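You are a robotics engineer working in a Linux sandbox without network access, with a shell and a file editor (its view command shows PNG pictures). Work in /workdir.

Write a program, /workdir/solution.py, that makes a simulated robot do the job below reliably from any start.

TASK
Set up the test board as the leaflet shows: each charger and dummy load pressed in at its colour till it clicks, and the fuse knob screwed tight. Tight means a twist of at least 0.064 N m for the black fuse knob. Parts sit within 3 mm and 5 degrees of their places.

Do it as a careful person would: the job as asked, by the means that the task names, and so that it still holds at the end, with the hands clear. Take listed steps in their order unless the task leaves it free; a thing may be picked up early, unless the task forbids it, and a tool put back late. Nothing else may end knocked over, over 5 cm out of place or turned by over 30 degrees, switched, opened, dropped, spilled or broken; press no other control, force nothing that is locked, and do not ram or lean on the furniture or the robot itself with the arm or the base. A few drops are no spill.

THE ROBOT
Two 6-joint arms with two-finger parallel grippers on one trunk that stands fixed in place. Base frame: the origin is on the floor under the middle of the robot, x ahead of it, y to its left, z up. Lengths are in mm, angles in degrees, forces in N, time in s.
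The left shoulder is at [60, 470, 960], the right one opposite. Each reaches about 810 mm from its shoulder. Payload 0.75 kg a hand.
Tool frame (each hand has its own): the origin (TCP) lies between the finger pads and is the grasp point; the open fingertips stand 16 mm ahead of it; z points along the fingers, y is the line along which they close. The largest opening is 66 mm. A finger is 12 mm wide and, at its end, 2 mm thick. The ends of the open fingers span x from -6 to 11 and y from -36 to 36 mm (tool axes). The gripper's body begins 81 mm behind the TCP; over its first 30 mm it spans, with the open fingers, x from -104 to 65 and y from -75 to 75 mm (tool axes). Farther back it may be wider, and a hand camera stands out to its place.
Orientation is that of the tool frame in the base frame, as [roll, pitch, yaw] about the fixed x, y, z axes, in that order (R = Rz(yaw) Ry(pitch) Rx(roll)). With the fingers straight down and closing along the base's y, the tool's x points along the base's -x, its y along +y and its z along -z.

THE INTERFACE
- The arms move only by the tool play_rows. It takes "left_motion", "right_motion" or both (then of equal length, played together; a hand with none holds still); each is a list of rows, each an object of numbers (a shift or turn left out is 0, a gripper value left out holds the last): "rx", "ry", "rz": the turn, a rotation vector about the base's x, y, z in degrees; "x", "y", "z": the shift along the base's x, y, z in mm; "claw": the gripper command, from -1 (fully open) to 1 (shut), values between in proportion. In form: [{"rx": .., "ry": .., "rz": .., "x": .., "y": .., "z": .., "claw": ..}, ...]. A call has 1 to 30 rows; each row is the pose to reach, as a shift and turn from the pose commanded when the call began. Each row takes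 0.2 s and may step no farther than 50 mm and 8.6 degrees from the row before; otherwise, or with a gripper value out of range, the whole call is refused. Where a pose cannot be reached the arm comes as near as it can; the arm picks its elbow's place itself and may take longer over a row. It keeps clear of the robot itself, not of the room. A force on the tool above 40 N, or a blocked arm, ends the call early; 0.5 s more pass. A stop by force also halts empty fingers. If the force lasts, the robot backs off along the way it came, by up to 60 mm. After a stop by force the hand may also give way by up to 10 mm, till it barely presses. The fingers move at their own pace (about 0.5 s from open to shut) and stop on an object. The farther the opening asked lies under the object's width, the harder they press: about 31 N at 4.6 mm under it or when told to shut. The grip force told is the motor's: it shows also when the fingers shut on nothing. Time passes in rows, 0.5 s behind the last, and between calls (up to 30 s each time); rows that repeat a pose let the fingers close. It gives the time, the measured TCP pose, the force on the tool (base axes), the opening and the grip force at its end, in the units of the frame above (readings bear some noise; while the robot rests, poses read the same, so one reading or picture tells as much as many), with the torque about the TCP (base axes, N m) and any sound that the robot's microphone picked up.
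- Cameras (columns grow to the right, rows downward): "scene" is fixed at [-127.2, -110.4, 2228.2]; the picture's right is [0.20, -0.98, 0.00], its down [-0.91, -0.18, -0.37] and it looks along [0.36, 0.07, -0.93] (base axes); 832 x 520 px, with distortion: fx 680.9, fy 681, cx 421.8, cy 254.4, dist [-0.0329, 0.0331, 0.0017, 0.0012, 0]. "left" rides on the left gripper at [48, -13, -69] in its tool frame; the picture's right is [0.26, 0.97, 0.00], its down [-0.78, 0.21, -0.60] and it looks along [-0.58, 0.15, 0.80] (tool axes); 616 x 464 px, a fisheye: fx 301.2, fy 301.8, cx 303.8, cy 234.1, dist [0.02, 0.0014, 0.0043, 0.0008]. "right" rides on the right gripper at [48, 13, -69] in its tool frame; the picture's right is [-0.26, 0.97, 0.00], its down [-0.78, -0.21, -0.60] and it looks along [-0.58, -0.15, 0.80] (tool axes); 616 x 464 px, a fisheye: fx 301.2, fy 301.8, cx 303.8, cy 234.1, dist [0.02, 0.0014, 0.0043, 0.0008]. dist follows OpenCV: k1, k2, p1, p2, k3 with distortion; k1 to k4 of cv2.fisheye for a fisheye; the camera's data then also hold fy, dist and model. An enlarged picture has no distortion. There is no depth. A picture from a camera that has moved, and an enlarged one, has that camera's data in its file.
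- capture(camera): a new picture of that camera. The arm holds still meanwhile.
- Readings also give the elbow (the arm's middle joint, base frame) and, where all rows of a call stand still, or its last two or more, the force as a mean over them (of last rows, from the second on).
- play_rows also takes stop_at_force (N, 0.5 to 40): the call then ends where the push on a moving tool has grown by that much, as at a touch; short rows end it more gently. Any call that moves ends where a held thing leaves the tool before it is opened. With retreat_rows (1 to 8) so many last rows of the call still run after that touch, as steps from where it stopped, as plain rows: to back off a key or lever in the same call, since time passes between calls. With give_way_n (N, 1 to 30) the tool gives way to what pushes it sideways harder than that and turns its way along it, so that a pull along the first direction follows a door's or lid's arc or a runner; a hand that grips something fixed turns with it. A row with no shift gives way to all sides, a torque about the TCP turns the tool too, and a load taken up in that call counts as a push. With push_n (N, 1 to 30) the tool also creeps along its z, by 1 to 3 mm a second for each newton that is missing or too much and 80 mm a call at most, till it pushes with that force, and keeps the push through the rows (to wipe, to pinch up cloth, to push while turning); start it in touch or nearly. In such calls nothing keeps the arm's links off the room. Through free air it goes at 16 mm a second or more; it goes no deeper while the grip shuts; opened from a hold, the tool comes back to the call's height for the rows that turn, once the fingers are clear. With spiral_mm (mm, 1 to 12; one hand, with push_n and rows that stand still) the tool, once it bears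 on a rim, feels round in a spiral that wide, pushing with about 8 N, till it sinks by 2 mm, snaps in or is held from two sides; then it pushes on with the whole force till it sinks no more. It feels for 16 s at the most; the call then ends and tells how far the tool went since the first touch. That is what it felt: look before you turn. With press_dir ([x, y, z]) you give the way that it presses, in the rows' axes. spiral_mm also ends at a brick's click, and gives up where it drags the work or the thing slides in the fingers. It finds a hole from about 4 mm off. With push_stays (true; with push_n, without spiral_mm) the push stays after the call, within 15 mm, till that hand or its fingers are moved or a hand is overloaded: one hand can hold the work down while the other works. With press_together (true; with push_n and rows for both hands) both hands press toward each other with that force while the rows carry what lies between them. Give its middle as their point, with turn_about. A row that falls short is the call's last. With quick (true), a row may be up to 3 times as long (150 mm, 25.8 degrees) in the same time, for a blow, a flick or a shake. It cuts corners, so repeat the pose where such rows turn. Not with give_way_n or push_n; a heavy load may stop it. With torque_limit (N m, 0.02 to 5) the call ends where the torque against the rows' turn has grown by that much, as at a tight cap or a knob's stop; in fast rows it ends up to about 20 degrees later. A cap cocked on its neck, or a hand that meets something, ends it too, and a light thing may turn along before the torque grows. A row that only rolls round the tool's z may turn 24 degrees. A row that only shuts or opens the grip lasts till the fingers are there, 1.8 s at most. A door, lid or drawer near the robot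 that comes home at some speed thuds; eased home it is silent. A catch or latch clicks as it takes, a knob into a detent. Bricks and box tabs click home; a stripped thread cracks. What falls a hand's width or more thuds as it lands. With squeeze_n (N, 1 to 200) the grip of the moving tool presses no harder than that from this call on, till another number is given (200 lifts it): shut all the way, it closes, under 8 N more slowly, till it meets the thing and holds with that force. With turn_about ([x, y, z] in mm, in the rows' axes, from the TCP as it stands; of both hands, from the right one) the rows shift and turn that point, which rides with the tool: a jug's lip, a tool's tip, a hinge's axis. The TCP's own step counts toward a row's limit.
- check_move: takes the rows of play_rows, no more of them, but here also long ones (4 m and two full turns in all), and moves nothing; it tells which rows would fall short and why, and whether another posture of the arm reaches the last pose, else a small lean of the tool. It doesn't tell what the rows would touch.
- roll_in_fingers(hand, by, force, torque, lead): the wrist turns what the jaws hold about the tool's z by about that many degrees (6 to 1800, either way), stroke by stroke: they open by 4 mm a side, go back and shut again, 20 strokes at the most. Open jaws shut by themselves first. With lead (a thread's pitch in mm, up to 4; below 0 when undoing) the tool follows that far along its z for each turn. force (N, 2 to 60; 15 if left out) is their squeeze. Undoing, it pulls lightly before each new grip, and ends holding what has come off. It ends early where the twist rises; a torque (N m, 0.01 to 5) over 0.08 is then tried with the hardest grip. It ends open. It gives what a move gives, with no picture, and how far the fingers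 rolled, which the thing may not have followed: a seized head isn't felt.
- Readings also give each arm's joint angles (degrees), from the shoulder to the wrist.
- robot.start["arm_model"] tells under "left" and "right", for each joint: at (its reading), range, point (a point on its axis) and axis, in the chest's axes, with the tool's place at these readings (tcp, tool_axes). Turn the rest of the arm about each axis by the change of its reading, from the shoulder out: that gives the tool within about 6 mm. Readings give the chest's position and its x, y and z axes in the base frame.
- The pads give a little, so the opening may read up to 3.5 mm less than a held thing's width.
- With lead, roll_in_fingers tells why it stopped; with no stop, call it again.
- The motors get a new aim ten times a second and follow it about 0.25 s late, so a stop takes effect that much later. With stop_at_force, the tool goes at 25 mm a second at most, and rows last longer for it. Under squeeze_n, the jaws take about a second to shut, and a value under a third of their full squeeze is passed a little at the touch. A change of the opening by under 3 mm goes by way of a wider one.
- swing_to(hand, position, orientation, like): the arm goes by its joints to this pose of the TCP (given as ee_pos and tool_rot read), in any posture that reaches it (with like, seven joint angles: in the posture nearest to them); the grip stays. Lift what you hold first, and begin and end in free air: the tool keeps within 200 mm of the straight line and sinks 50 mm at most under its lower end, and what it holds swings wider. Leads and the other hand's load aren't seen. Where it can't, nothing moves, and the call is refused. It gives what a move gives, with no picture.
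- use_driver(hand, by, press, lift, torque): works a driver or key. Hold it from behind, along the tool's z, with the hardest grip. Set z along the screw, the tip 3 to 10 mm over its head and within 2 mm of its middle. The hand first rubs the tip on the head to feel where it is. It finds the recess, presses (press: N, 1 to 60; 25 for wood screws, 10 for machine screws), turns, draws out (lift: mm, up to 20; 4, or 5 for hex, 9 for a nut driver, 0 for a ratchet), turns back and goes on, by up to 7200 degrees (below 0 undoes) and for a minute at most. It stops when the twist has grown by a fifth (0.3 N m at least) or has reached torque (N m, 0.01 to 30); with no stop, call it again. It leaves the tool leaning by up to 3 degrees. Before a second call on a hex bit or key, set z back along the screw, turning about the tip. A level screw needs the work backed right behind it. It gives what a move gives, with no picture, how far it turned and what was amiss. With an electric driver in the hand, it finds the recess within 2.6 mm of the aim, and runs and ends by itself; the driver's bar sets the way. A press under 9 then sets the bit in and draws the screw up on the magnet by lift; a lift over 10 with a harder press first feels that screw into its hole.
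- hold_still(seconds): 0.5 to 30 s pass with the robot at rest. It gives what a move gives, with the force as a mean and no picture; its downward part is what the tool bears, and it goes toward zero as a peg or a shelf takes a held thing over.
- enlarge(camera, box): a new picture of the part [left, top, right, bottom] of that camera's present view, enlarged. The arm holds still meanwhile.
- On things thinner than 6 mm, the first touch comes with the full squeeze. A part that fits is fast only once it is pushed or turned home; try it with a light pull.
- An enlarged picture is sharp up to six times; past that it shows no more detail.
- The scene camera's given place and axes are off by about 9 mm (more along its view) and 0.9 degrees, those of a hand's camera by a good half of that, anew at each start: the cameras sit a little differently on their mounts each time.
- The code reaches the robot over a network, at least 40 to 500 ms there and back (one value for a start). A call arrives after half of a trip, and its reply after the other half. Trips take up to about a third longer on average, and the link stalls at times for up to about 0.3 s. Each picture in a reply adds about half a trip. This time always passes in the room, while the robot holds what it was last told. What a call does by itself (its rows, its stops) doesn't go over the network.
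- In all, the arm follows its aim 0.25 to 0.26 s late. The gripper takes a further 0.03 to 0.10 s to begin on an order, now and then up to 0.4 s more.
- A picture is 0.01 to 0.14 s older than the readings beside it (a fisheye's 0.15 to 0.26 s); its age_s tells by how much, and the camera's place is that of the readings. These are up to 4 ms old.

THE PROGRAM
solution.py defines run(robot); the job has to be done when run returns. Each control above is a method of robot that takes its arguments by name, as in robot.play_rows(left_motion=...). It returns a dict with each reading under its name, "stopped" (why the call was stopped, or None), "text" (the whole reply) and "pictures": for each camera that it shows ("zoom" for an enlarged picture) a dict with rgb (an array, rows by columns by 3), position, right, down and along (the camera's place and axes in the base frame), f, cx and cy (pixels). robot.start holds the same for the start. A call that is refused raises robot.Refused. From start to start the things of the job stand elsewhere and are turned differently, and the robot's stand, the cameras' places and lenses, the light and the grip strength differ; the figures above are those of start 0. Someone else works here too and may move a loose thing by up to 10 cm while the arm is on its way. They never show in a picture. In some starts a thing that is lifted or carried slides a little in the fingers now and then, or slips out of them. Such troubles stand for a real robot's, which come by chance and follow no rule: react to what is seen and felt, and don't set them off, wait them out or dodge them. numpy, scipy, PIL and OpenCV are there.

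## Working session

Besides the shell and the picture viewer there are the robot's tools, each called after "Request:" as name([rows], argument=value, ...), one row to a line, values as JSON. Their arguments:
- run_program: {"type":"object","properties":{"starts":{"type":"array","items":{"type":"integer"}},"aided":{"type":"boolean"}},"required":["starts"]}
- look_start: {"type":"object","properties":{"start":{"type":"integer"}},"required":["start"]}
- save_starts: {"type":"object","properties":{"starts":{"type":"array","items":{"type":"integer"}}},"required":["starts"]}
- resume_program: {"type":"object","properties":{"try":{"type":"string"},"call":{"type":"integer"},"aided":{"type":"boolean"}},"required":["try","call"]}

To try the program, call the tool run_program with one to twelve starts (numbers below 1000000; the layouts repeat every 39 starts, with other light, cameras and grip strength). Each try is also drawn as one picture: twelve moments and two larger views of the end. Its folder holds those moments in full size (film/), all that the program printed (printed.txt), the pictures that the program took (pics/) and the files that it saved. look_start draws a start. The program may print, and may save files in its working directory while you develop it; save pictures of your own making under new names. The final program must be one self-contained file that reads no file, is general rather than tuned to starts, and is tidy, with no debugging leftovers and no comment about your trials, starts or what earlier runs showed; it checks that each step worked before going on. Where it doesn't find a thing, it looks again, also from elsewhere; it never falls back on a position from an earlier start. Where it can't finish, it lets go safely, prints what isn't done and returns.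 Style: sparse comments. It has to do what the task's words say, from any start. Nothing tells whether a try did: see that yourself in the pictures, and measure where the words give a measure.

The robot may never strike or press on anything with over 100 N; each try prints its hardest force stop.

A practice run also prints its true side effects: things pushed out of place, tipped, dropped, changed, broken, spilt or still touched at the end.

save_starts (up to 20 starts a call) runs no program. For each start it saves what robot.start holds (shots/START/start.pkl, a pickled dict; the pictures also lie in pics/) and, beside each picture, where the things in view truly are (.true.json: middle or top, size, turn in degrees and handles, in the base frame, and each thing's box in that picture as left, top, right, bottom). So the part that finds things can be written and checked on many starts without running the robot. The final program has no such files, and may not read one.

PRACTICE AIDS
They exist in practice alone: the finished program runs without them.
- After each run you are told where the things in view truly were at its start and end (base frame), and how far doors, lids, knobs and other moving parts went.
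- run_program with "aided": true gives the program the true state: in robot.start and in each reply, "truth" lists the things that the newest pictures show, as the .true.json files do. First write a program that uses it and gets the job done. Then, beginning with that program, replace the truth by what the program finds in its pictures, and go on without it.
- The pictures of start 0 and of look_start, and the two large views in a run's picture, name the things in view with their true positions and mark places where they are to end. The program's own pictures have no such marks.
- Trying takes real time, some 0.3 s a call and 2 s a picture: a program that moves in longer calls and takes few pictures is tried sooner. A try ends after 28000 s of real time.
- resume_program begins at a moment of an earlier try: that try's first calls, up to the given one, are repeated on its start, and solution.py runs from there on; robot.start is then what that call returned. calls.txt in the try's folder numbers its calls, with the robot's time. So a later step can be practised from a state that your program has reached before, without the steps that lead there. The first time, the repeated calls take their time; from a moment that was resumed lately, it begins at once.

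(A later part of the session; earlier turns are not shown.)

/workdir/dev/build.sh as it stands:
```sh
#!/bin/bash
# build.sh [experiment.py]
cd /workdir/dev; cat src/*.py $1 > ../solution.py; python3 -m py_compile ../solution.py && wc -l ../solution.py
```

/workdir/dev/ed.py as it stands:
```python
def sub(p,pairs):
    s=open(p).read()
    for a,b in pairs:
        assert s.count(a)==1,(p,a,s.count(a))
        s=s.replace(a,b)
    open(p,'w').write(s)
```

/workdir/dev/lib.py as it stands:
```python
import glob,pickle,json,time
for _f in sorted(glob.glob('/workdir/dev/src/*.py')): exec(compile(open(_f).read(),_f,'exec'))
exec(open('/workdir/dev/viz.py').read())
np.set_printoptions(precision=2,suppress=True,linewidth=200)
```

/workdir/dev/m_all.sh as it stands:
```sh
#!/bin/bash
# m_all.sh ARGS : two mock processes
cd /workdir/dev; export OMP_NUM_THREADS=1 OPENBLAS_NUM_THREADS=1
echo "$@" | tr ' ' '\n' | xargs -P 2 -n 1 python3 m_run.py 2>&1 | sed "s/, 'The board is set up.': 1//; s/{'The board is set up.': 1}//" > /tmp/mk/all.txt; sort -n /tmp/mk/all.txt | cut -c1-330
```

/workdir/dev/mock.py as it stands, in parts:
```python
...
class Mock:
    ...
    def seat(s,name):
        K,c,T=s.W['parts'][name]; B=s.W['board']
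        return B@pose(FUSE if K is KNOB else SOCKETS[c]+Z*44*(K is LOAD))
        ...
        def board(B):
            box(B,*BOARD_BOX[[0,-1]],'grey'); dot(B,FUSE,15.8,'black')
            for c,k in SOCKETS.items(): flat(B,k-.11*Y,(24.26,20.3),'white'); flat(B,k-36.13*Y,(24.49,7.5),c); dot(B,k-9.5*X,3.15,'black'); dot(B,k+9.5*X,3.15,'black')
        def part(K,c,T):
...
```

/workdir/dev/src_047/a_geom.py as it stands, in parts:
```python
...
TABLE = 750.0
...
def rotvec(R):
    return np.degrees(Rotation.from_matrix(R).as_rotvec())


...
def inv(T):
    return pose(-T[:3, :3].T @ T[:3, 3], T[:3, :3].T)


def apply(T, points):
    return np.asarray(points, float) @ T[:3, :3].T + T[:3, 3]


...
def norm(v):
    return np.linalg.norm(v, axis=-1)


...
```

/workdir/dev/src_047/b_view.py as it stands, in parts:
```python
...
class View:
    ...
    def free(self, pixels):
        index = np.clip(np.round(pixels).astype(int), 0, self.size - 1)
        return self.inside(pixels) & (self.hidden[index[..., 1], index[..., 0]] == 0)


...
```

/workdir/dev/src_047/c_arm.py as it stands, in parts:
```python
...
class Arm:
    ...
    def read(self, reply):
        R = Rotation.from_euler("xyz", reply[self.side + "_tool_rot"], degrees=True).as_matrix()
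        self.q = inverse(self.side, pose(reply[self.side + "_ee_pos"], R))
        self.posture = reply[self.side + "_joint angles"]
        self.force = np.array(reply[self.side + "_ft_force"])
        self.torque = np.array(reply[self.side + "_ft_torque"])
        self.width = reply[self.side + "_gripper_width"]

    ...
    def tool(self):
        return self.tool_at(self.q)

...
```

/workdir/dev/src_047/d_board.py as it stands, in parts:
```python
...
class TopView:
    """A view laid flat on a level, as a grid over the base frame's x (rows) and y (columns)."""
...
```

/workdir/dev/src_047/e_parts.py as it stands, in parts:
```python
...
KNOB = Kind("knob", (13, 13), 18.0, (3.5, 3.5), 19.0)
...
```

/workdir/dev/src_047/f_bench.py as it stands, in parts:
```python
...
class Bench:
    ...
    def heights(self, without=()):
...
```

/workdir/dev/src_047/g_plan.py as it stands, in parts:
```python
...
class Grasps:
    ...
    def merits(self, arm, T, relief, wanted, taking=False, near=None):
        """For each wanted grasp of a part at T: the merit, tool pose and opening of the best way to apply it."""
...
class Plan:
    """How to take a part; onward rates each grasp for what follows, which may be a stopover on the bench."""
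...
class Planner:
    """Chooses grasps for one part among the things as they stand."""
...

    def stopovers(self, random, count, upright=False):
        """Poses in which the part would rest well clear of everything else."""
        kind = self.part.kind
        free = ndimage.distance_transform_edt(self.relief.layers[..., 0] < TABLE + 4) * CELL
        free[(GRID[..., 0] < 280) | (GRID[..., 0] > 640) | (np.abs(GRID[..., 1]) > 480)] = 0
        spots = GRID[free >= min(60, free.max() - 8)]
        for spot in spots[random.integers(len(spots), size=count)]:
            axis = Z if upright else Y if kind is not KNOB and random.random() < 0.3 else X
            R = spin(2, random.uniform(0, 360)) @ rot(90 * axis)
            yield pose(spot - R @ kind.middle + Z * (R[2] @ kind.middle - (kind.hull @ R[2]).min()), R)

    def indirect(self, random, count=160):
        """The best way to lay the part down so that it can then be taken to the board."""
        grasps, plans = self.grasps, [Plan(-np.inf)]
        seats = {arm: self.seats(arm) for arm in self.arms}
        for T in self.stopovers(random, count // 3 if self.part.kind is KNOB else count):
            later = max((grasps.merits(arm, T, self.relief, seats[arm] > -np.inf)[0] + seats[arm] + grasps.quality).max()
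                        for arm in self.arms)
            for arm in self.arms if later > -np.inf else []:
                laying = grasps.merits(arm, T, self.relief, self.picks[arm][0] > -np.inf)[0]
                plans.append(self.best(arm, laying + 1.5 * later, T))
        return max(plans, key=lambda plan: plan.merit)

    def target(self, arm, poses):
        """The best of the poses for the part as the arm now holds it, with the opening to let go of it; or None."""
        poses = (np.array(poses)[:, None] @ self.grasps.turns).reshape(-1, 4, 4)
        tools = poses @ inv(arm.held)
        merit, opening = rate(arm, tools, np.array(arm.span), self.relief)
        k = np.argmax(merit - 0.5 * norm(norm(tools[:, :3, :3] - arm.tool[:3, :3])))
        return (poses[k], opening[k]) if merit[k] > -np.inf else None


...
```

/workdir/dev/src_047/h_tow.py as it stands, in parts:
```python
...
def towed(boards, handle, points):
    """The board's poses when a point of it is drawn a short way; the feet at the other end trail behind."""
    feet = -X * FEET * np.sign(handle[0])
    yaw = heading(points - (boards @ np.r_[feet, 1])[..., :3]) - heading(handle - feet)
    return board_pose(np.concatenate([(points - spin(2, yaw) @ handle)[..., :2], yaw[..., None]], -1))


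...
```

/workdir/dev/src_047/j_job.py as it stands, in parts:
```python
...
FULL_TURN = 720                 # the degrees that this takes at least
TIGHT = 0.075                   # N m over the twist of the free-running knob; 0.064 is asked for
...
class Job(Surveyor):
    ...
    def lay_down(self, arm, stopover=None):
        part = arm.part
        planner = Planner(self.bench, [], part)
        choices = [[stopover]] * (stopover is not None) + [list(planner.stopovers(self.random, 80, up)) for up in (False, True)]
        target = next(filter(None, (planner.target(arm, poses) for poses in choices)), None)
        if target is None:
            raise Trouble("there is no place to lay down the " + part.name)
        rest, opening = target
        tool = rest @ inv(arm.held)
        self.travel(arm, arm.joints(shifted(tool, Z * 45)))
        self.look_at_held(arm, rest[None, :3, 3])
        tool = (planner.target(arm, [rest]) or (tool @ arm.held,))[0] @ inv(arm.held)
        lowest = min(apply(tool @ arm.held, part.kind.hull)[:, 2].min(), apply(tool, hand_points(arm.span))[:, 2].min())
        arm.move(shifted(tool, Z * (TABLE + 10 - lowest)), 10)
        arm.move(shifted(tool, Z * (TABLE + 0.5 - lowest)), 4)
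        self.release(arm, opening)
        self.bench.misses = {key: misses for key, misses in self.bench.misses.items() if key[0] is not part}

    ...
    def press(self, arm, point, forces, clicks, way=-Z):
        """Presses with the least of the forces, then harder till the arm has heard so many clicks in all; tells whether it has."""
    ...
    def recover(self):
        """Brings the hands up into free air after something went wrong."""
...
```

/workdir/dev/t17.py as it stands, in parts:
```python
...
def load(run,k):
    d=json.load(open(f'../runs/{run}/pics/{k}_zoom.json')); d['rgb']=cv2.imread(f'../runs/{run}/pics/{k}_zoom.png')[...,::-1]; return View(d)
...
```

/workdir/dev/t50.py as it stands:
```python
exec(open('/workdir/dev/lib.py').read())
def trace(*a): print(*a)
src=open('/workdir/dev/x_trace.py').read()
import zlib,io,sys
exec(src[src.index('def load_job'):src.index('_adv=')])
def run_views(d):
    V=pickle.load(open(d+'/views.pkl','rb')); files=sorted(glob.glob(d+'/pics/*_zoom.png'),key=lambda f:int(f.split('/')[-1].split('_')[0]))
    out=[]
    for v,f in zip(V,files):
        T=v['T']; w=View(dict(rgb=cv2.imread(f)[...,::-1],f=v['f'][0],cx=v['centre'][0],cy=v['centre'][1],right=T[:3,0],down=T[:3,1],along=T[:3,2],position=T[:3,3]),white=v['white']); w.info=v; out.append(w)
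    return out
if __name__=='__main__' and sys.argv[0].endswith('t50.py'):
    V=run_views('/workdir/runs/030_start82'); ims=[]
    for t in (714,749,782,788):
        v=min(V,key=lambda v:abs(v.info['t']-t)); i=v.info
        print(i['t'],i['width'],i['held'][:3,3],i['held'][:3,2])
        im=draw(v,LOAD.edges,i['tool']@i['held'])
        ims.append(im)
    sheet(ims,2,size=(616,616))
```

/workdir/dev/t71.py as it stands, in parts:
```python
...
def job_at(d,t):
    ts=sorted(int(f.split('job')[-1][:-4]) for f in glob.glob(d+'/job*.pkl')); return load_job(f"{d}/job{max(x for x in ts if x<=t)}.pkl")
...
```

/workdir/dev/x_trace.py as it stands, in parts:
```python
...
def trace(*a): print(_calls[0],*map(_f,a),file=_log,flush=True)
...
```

```bash
cd /workdir/dev; cat > t104.py <<'EOF'
import glob,sys,numpy as np
np.set_printoptions(precision=1,suppress=True)
R=[]
for d in sorted(sum((glob.glob('/workdir/runs/'+g) for g in sys.argv[1:]),[])):
    try: L=[l.replace('[',' ').replace(']',' ').replace('(',' ').replace(')',' ').split() for l in open(d+'/trace.txt')]
    except: continue
    ins={}; name=None; towed=set()
    for w in L:
        if w[1]=='tow': towed.add(w[3])
        if w[1]=='plan': lean=w[2]
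        if w[1]=='gripped': width=w[7]; side=w[4]
        if w[1]=='held': name=w[2:4]
        if w[1]=='pressed': f=w[2]
        if w[1]=='hover': q=np.array(w[6:12],float)
        if w[1]=='down': dn=np.array(w[3:6],float)
        if w[1]=='home' and name[1]=='charger': ins[name[0]]=(side,lean,width,f,dn,np.array(w[3:6],float),q)
        if w[1]=='seat' and name[1]=='load' and name[0] not in towed and name[0] in ins:
            r=np.array(w[7:10],float); R.append((np.linalg.norm(r[:2]),d[-3:],name[0],w[2])+ins[name[0]])
R.sort(key=lambda r:-r[0])
for r in R[:16]: print('%.1f'%r[0],*r[1:])
x=np.array([np.linalg.norm(r[9][:2]) for r in R]); y=np.array([r[0] for r in R]); print(np.corrcoef(x,y)[0,1])
for f in ('13','17','21','25'): print(f,sum(r[7]==f for r in R),np.mean([r[0] for r in R if r[7]==f]))
EOF
python3 t104.py '037*' '040*' '045*' '046*' '047*'
```

```text
2.2 242 red 0.92 left 48 24 13 [  0.2   0.1 -14.2] [  0.3   0.  -19.6] [-51.8  48.6  67.  -48.9  80.8 114.1]
1.9 204 white 0.82 left 34 24 13 [ -1.9   0.3 -13.3] [ -1.9  -0.2 -19.7] [-45.4  50.6  54.2  11.6  45.1 -26.3]
1.6 260 white 0.89 right 55 36 13 [ -0.6  -0.2 -14.3] [ -0.5  -0.3 -19.5] [  17.2   38.4   89.4   35.1   96.  -146.5]
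1.5 204 red 0.85 left 48 24 13 [ -2.3   0.  -12.5] [ -1.6  -0.3 -18.9] [-44.7  58.9  44.9  21.4  33.  -32.6]
1.4 219 green 0.96 left 41 36 13 [  0.2   1.4 -12.8] [ -0.2   1.  -19.3] [-60.5  42.8  72.4  -3.9  23.3   7.5]
1.4 198 blue 0.93 left 48 36 17 [-0.2  0.9 -7.6] [  0.3  -1.1 -20. ] [-31.   47.9  66.1 -52.7  67.7 103.6]
1.3 223 blue 0.99 left 55 36 13 [ -0.9   0.9 -12.8] [ -0.8   0.6 -19. ] [-21.2  39.   88.  -59.5  70.3 118.9]
1.2 222 white 0.91 left 41 36 13 [ -0.2  -0.1 -13. ] [  0.2   0.  -18.8] [-31.7  59.   41.7 -40.   79.6  88.4]
1.1 268 red 0.97 right 55 36 13 [  0.6   1.2 -12.5] [  0.6   1.1 -19.9] [ 27.3  49.9  64.7  66.8  40.5 -88.9]
1.1 205 blue 0.87 left 41 36 13 [ -0.3   0.6 -12.8] [ -0.3   0.9 -19.1] [ -62.5   55.5   46.6   35.5   90.4 -106.7]
1.1 231 white 0.93 left 34 24 13 [ -0.4  -0.1 -13.2] [ -0.1   0.2 -20.1] [-56.5  52.5  51.3  17.5  43.9 -35.4]
1.0 249 blue 0.90 right 48 36 13 [ -0.2   0.5 -13.5] [ -0.1   0.4 -19.4] [  23.7   32.    95.7   39.3   80.5 -137.9]
1.0 204 yellow 0.86 left 48 36 13 [ -0.4   0.3 -13.3] [ -0.3   0.1 -19.2] [-29.6  46.4  69.4 -53.5  72.6 106.8]
1.0 231 blue 0.92 left 55 36 13 [ -0.4   0.9 -12.9] [ -0.6   0.8 -19.6] [-37.3  61.   43.  -58.8  77.6  97.2]
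0.9 213 green 0.93 left 12 24 13 [ -0.5   0.3 -13.5] [ -0.4  -0.1 -19.5] [-42.6  45.   60.1  10.4  66.  -35.2]
0.9 249 white 0.81 right 41 36 13 [  0.1  -1.1 -15.6] [  0.1  -0.9 -16.4] [  22.4   22.1  111.4   33.6   71.5 -141.1]
0.009186782755125297
13 127 0.4738985151968785
17 3 0.7295917899092981
21 2 0.28202305511180065
25 4 0.2994680662508333
```

```bash
cd /workdir/dev; cat > t105.py <<'EOF'
import glob,sys,pickle,numpy as np,collections
np.set_printoptions(precision=1,suppress=True)
S=collections.defaultdict(list)
for d in sorted(sum((glob.glob('/workdir/runs/'+g) for g in sys.argv[1:]),[])):
    try: P=pickle.load(open(d+'/plays.pkl','rb')); L=[l.split() for l in open(d+'/trace.txt')]
    except: continue
    F={int(w[0]):w[2] for w in L if w[1]=='pressed'}
    for p in P:
        if p['who'][0]=='press' and p['t'] in F: S[p['who'][1],(p['held'] or ' ').split(' ')[1],F[p['t']]].append((np.linalg.norm(p['force']),p['force'][2]))
for k,v in sorted(S.items()): v=np.array(v); print(k,len(v),'norm',np.percentile(v[:,0],[0,10,50,90,100]),'z',np.percentile(v[:,1],[0,10,50,90,100]))
EOF
python3 t105.py '037*' '040*' '045*' '046*' '047*'; cat t50.py >/dev/null; ls e*.py | tail -30 | tr '\n' ' '
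```

```text
('plug_in', 'charger', '13') 164 norm [14.6 17.8 19.6 21.8 28.9] z [14.5 17.2 18.9 20.7 28.3]
('plug_in', 'charger', '17') 4 norm [22.  22.5 23.7 27.  28.4] z [20.5 21.1 22.8 23.6 23.8]
('plug_in', 'charger', '21') 2 norm [27.2 27.4 28.4 29.3 29.5] z [27.1 27.2 27.9 28.5 28.6]
('plug_in', 'charger', '25') 9 norm [30.6 30.9 33.8 36.  37.5] z [29.9 30.  31.3 35.9 37.1]
('plug_in', 'knob', '4') 35 norm [ 4.7  7.   9.6 12.7 16.3] z [ 4.4  5.8  8.3 11.2 12.4]
('plug_in', 'load', '13') 1 norm [17. 17. 17. 17. 17.] z [16.6 16.6 16.6 16.6 16.6]
('plug_in', 'load', '21') 5 norm [22.6 23.8 28.9 32.8 34.1] z [21.4 22.5 28.9 32.8 34.1]
('plug_in', 'load', '9') 172 norm [10.2 13.3 15.7 17.7 20.8] z [ 5.4 12.3 14.4 16.5 18.1]
('press_home', '', '13') 2 norm [18.9 19.1 19.9 20.8 21. ] z [18.5 18.8 19.8 20.8 21. ]
('press_home', '', '21') 4 norm [26.8 27.3 28.6 32.7 34.4] z [26.7 27.1 28.5 32.6 34.2]
('reseat', '', '18') 53 norm [12.2 16.3 19.  23.  28.5] z [11.3 14.7 17.5 20.6 28.2]
('reseat', '', '26') 1 norm [25.9 25.9 25.9 25.9 25.9] z [24.4 24.4 24.4 24.4 24.4]
e1.py e10.py e11.py e12.py e13.py e14.py e15.py e16.py e17.py e2.py e3.py e30.py e30a.py e30j.py e33.py e4.py e40.py e41.py e5.py e50.py e6.py e7.py e8.py e9.py ed.py 
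```

```bash
cd /workdir/dev; ls ../runs/047_start242/job7*; cat > t106.py <<'EOF'
exec(open('/workdir/dev/t71.py').read().split("if sys.argv[0]")[0])
d=glob.glob('/workdir/runs/'+sys.argv[1])[0]; job=job_at(d,int(sys.argv[2])); b=job.bench; part=b.parts[int(sys.argv[3])]
print(part.T,b.clutter)
H=b.heights(); im=cv2.applyColorMap(np.clip((H-TABLE)*2,0,255).astype(np.uint8),cv2.COLORMAP_JET)[50:450,100:750][::-1,::-1]
V=run_views(d); t=[]
for v in V[2:4]:
    t.append(TopView(v,TABLE,(100,-600),(900,700),2.0).rgb[::-1,::-1,::-1])
cv2.imwrite('/workdir/v/a.png',np.vstack([np.hstack([im,(b.bare[...,None]*np.uint8(120)+b.seen[...,None]*np.uint8((0,0,120)))[50:450,100:750][::-1,::-1]]),np.hstack(t)]))
P=Planner(b,job.arms,part); g=P.grasps
for a in job.arms:
    m=P.picks[a][0]; print(a.side,[(int(l),round(float(x),1)) for l,x in zip(g.lean,m) if x>-99])
for k in range(3): print(P.indirect(job.random).merit)
EOF
python3 t106.py '047*242' 740 10
```

```text
../runs/047_start242/job707.pkl
../runs/047_start242/job736.pkl
../runs/047_start242/job769.pkl
[[   1.     -0.01   -0.01  589.95]
 [   0.01    1.     -0.01 -129.14]
 [   0.01    0.01    1.    768.97]
 [   0.      0.      0.      1.  ]] 105
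left []
right [(12, 4.3), (12, 4.3), (12, 4.3), (12, 4.1), (12, 4.2), (12, 4.0), (24, 4.9), (24, 5.0), (24, 4.9), (24, 5.0), (24, 5.0), (24, 5.0), (34, 4.6), (34, 4.6), (34, 4.6), (34, 4.6), (34, 4.6), (34, 4.6), (34, 4.6), (34, 4.6), (34, 4.6), (34, 4.6), (34, 4.6), (34, 4.6), (34, 4.6), (34, 4.6), (41, 4.3), (41, 4.3), (41, 4.2), (41, 4.3), (41, 4.3), (41, 4.2), (41, 4.3), (41, 4.3), (41, 4.3), (41, 4.3), (41, 4.3), (41, 4.3), (41, 4.3), (41, 4.3), (48, 3.9), (48, 3.9), (48, 3.9), (48, 4.0), (48, 3.9), (48, 3.9), (48, 3.9), (48, 4.0), (48, 3.9), (48, 3.9), (48, 4.0), (48, 3.9), (48, 3.9), (48, 3.9), (55, 3.4), (55, 3.5), (55, 3.4), (55, 3.5), (55, 2.8), (55, 3.5), (55, 3.5), (55, 2.9), (55, 3.4)]
14.768334684152014
-inf
-inf[ WARN:0@1.757] global loadsave.cpp:1063 imwrite_ Unsupported depth image for selected encoder is fallbacked to CV_8U.
```

View /workdir/v/a.png

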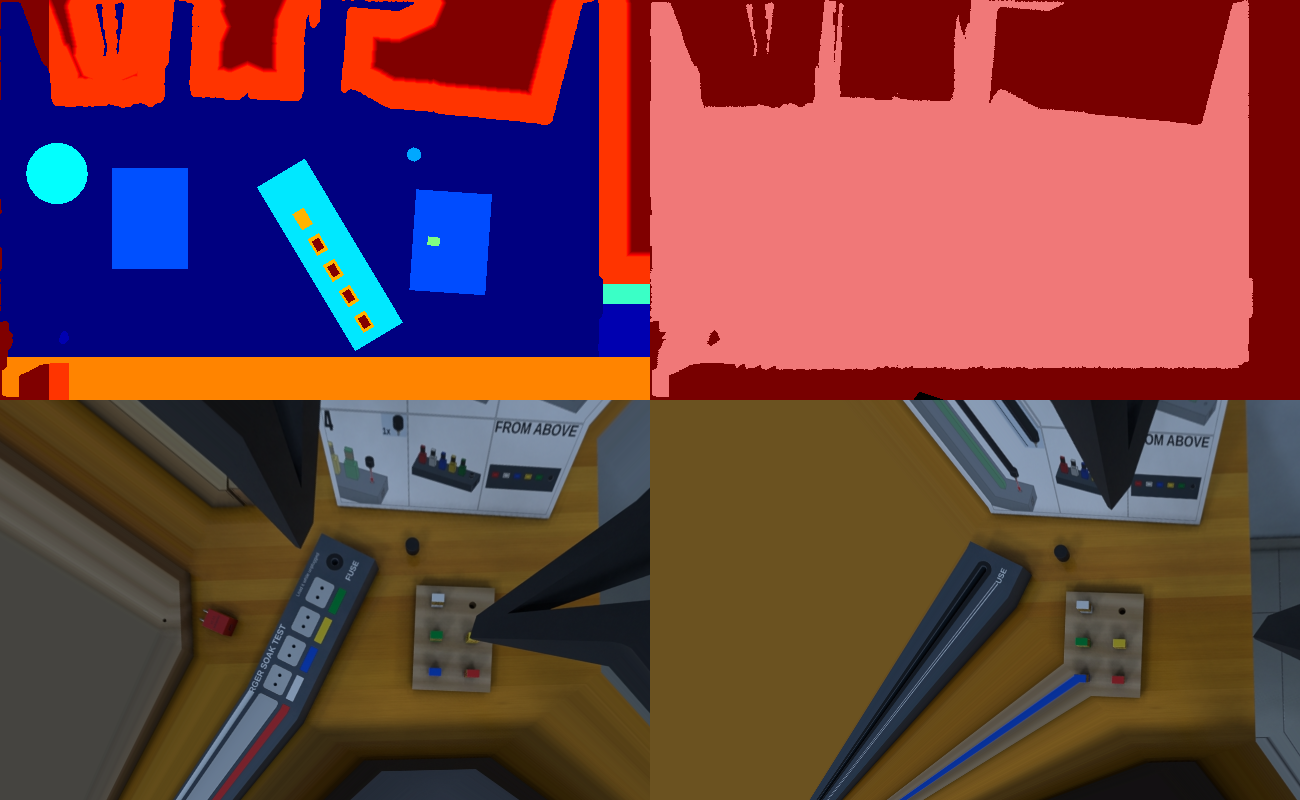

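```bash
cd /workdir/dev; cat > /tmp/e4.py <<'EOF'
from ed import sub
s=open('src/g_plan.py').read(); i=s.index('    def indirect'); j=s.index('    def target')
s=s[:i]+'''    def indirect(self, random):
        """The best way to lay the part down so that it can then be taken to the board."""
        grasps, best = self.grasps, Plan(-np.inf)
        takers = [arm for arm in self.arms if self.picks[arm][0].max() > -np.inf]
        seats = {arm: self.seats(arm) for arm in self.arms}
        for clearance in (60, 60, 52, 46, 40) if takers else ():
            for T in self.stopovers(random, 80 if self.part.kind is KNOB else 160, clearance):
                later = max((grasps.merits(arm, T, self.relief, seats[arm] > -np.inf)[0] + seats[arm] + grasps.quality).max()
                            for arm in self.arms)
                for arm in takers if later > -np.inf else []:
                    laying = grasps.merits(arm, T, self.relief, self.picks[arm][0] > -np.inf)[0]
                    best = max(best, self.best(arm, laying + 1.5 * later, T), key=lambda plan: plan.merit)
            if best.merit > -np.inf:
                break
        return best

'''+s[j:]
open('src/g_plan.py','w').write(s)
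sub('src/g_plan.py',[("def stopovers(self, random, count, upright=False):","def stopovers(self, random, count, clearance, upright=False):"),("free >= min(60, free.max() - 8)","free >= min(clearance, free.max() - 8)")])
sub('src/j_job.py',[("planner.stopovers(self.random, 80, up)","planner.stopovers(self.random, 80, 60, up)")])
EOF
PYTHONPATH=. python3 /tmp/e4.py; sed -i 's/^for k in range(3): print(P.indirect(job.random).merit)/for k in range(10): t0=time.time(); p=P.indirect(job.random); print(p.merit,p.stopover is not None and p.stopover[:3,3],time.time()-t0)/' t106.py; python3 t106.py '047*242' 740 10 2>&1 | tail -10; sed -n 1,60p ../runs/047_start249/trace.txt | grep -v haul | cut -c1-150 | head -30; grep -B6 -A3 "TROUBLE the fingers" ../runs/047_start268/trace.txt | cut -c1-150
```

```text
15.480032748368542 [331.94 194.77 763.  ] 0.35986328125
14.345639836964352 [314.88 205.56 763.  ] 0.21388769149780273
13.457438526921708 [288.47 230.99 763.  ] 0.1494123935699463
14.75441630417201 [316.86 184.53 763.  ] 0.2142646312713623
15.394326812869085 [357.15 171.47 763.  ] 0.14102435111999512
19.807455833703738 [348.05 182.66 763.  ] 0.14329838752746582
10.13889093644549 [278.13 194.8  763.  ] 0.07199430465698242
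15.232654264639274 [302.92 194.95 763.  ] 0.07280993461608887
19.07345762342295 [343.34 199.25 763.  ] 0.14345049858093262
16.137558846345556 [329.44 145.06 763.  ] 0.08030319213867188
93 --- advance wall 145 cpu 18
138 refined green charger True (1.97 0.39)
146 gripped green charger left 0.76 34.80 (36 36) [-19.59 61.11 42.88 -14.41 106.23 155.35]
146 plan 34 8.23 False
154 held green charger 0.91 143 [ 0.04 -0.44 0.18] [-0.1 0.18 -0.13]
154 seat 0.95 142 [-0.18 0.74 -1.21] [ 0.04 0.09 -0.2 ]
158 hover 0.94 [-0.61 1.2 6.57] [-29.07 59.81 36.66 -25.72 54.72 39.21]
159 in [ 0.48 -0.04 -5.58]
160 down 8 [ 0.54 0.1 -6.97]
162 down 19.00 [ 0.06 0.2 -14.75]
165 SOUND ['heard: snap']
165 pressed 13 True
165 home True [ -0.55 0.17 -20.31]
170 --- advance wall 247 cpu 22
170 cost now 202.23
170 tow 179.29 green charger left 3 [619.06 71.84 795. ] [590.28 80.29 795. ] -0.75
185 gripped green charger left 1.10 35.00 [np.float64(36.0)] [ -27.69 55.25 54.45 -39.77 38.32 -125.67]
195 pressed 18 True
200 expected [517.88 27.87 30.68]
202 found [518.11 31.44 29.19]
202 cost now 153.82
209 refined red charger True (0.96 2.27)
217 gripped red charger left 0.76 42.60 (44 44) [-32.81 43.88 78.96 -9.05 35.7 11.27]
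217 plan 90 18.98 True
224 held red charger 0.84 126 [ 1.24 -0.96 0.28] [0.22 1.44 0.04]
233 --- advance wall 358 cpu 25
246 refined red charger False (0.00 0.00)
246 TROUBLE the red charger is no longer where it was
252 --- advance wall 388 cpu 26
270 refined red charger True (2.08 5.58)
313 plan 70 19.28 True
318 held red charger 0.80 95 [ 0.05 -0.73 1.06] [-0.11 -0.08 -0.26]
327 --- advance wall 538 cpu 24
336 refined red charger True (44.40 179.75)
336 --- advance wall 553 cpu 25
352 refined red charger True (1.96 0.68)
363 TROUBLE the fingers did not get down around the red charger
368 --- advance wall 593 cpu 26
396 refined red charger True (0.63 1.48)
409 gripped red charger right 2.62 35.20 (36 36) [ 69. 62.9 46.35 -6.48 34.34 -165.17]
```

```bash
cd /workdir/dev; cat > x_truth.py <<'EOF'

def _snap(arm,label,name):
    r=arm.robot.capture(camera=arm.side); t=r.get('truth',[]); t=t.get('things',t) if isinstance(t,dict) else t
    name=name.replace(' load',' dummy load').replace(' knob',' fuse knob')
    for x in t:
        if isinstance(x,dict) and x.get('name')==name: _trace('TRUTH',label,name.replace(' ','_'),x.get('centre'),'yaw',x.get('yaw'),'tilt',x.get('tilt'),x.get('foot_top_z'),{k:v for k,v in x.items() if k not in('name','centre','yaw','tilt','foot_top_z','size','box')}); return
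    _trace('TRUTH',label,name,'none',str(t)[:200])
_plug=Job.plug_in
def _pl(self,arm,seat,entry):
    _plug(self,arm,seat,entry); _snap(arm,'click',arm.part.name)
    if arm.part.kind is not KNOB and norm(arm.force)<26:
        self.press(arm,seat[:3,3],(8,8),0); _trace('firm',apply(inv(seat)@arm.tool@arm.held,arm.part.kind.tip),rotvec((inv(seat)@arm.tool@arm.held)[:3,:3]),arm.force); _snap(arm,'firm',arm.part.name)
Job.plug_in=_pl
_rel=Job.release
def _rl(self,arm,opening):
    part=arm.part; _rel(self,arm,opening)
    if part.done: _snap(arm,'free',part.name)
Job.release=_rl
_trace=trace
def trace(*a):
    import sys
    _trace(*a)
    if a[0]=='stroke': _snap(sys._getframe(1).f_locals['arm'],'stroke','black knob')
_tight=Job.tighten
def _ti(self,knob):
    global KNOB_SQUEEZE,TIGHT
    _tight(self,knob); TIGHT=-1
    for KNOB_SQUEEZE in (16,20,25,190):
        _trace('SQUEEZE',KNOB_SQUEEZE); self.screwed=FULL_TURN+1; self.twists=[t for t in self.twists if t[0]<=FULL_TURN]
        try: _tight(self,knob)
        except Trouble as e: _trace('test trouble',e); self.recover()
    self.tight=True
Job.tighten=_ti
EOF
./m_all.sh 8 22; ./build.sh "x_trace.py x_truth.py"
```

```text
8 BAD cpu 14 t 1084 pics 69 tows 3 grips 18  {'black knob could not be lined up': 3, 'black knob did not find its hole': 1, 'knob did not get tight': 8, 'Not done: knob is not tight': 1}
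22 OK  cpu 9 t 723 pics 47 tows 1 grips 13 {'black knob': 2} {'black knob could not be lined up': 3}
2235 ../solution.py
```

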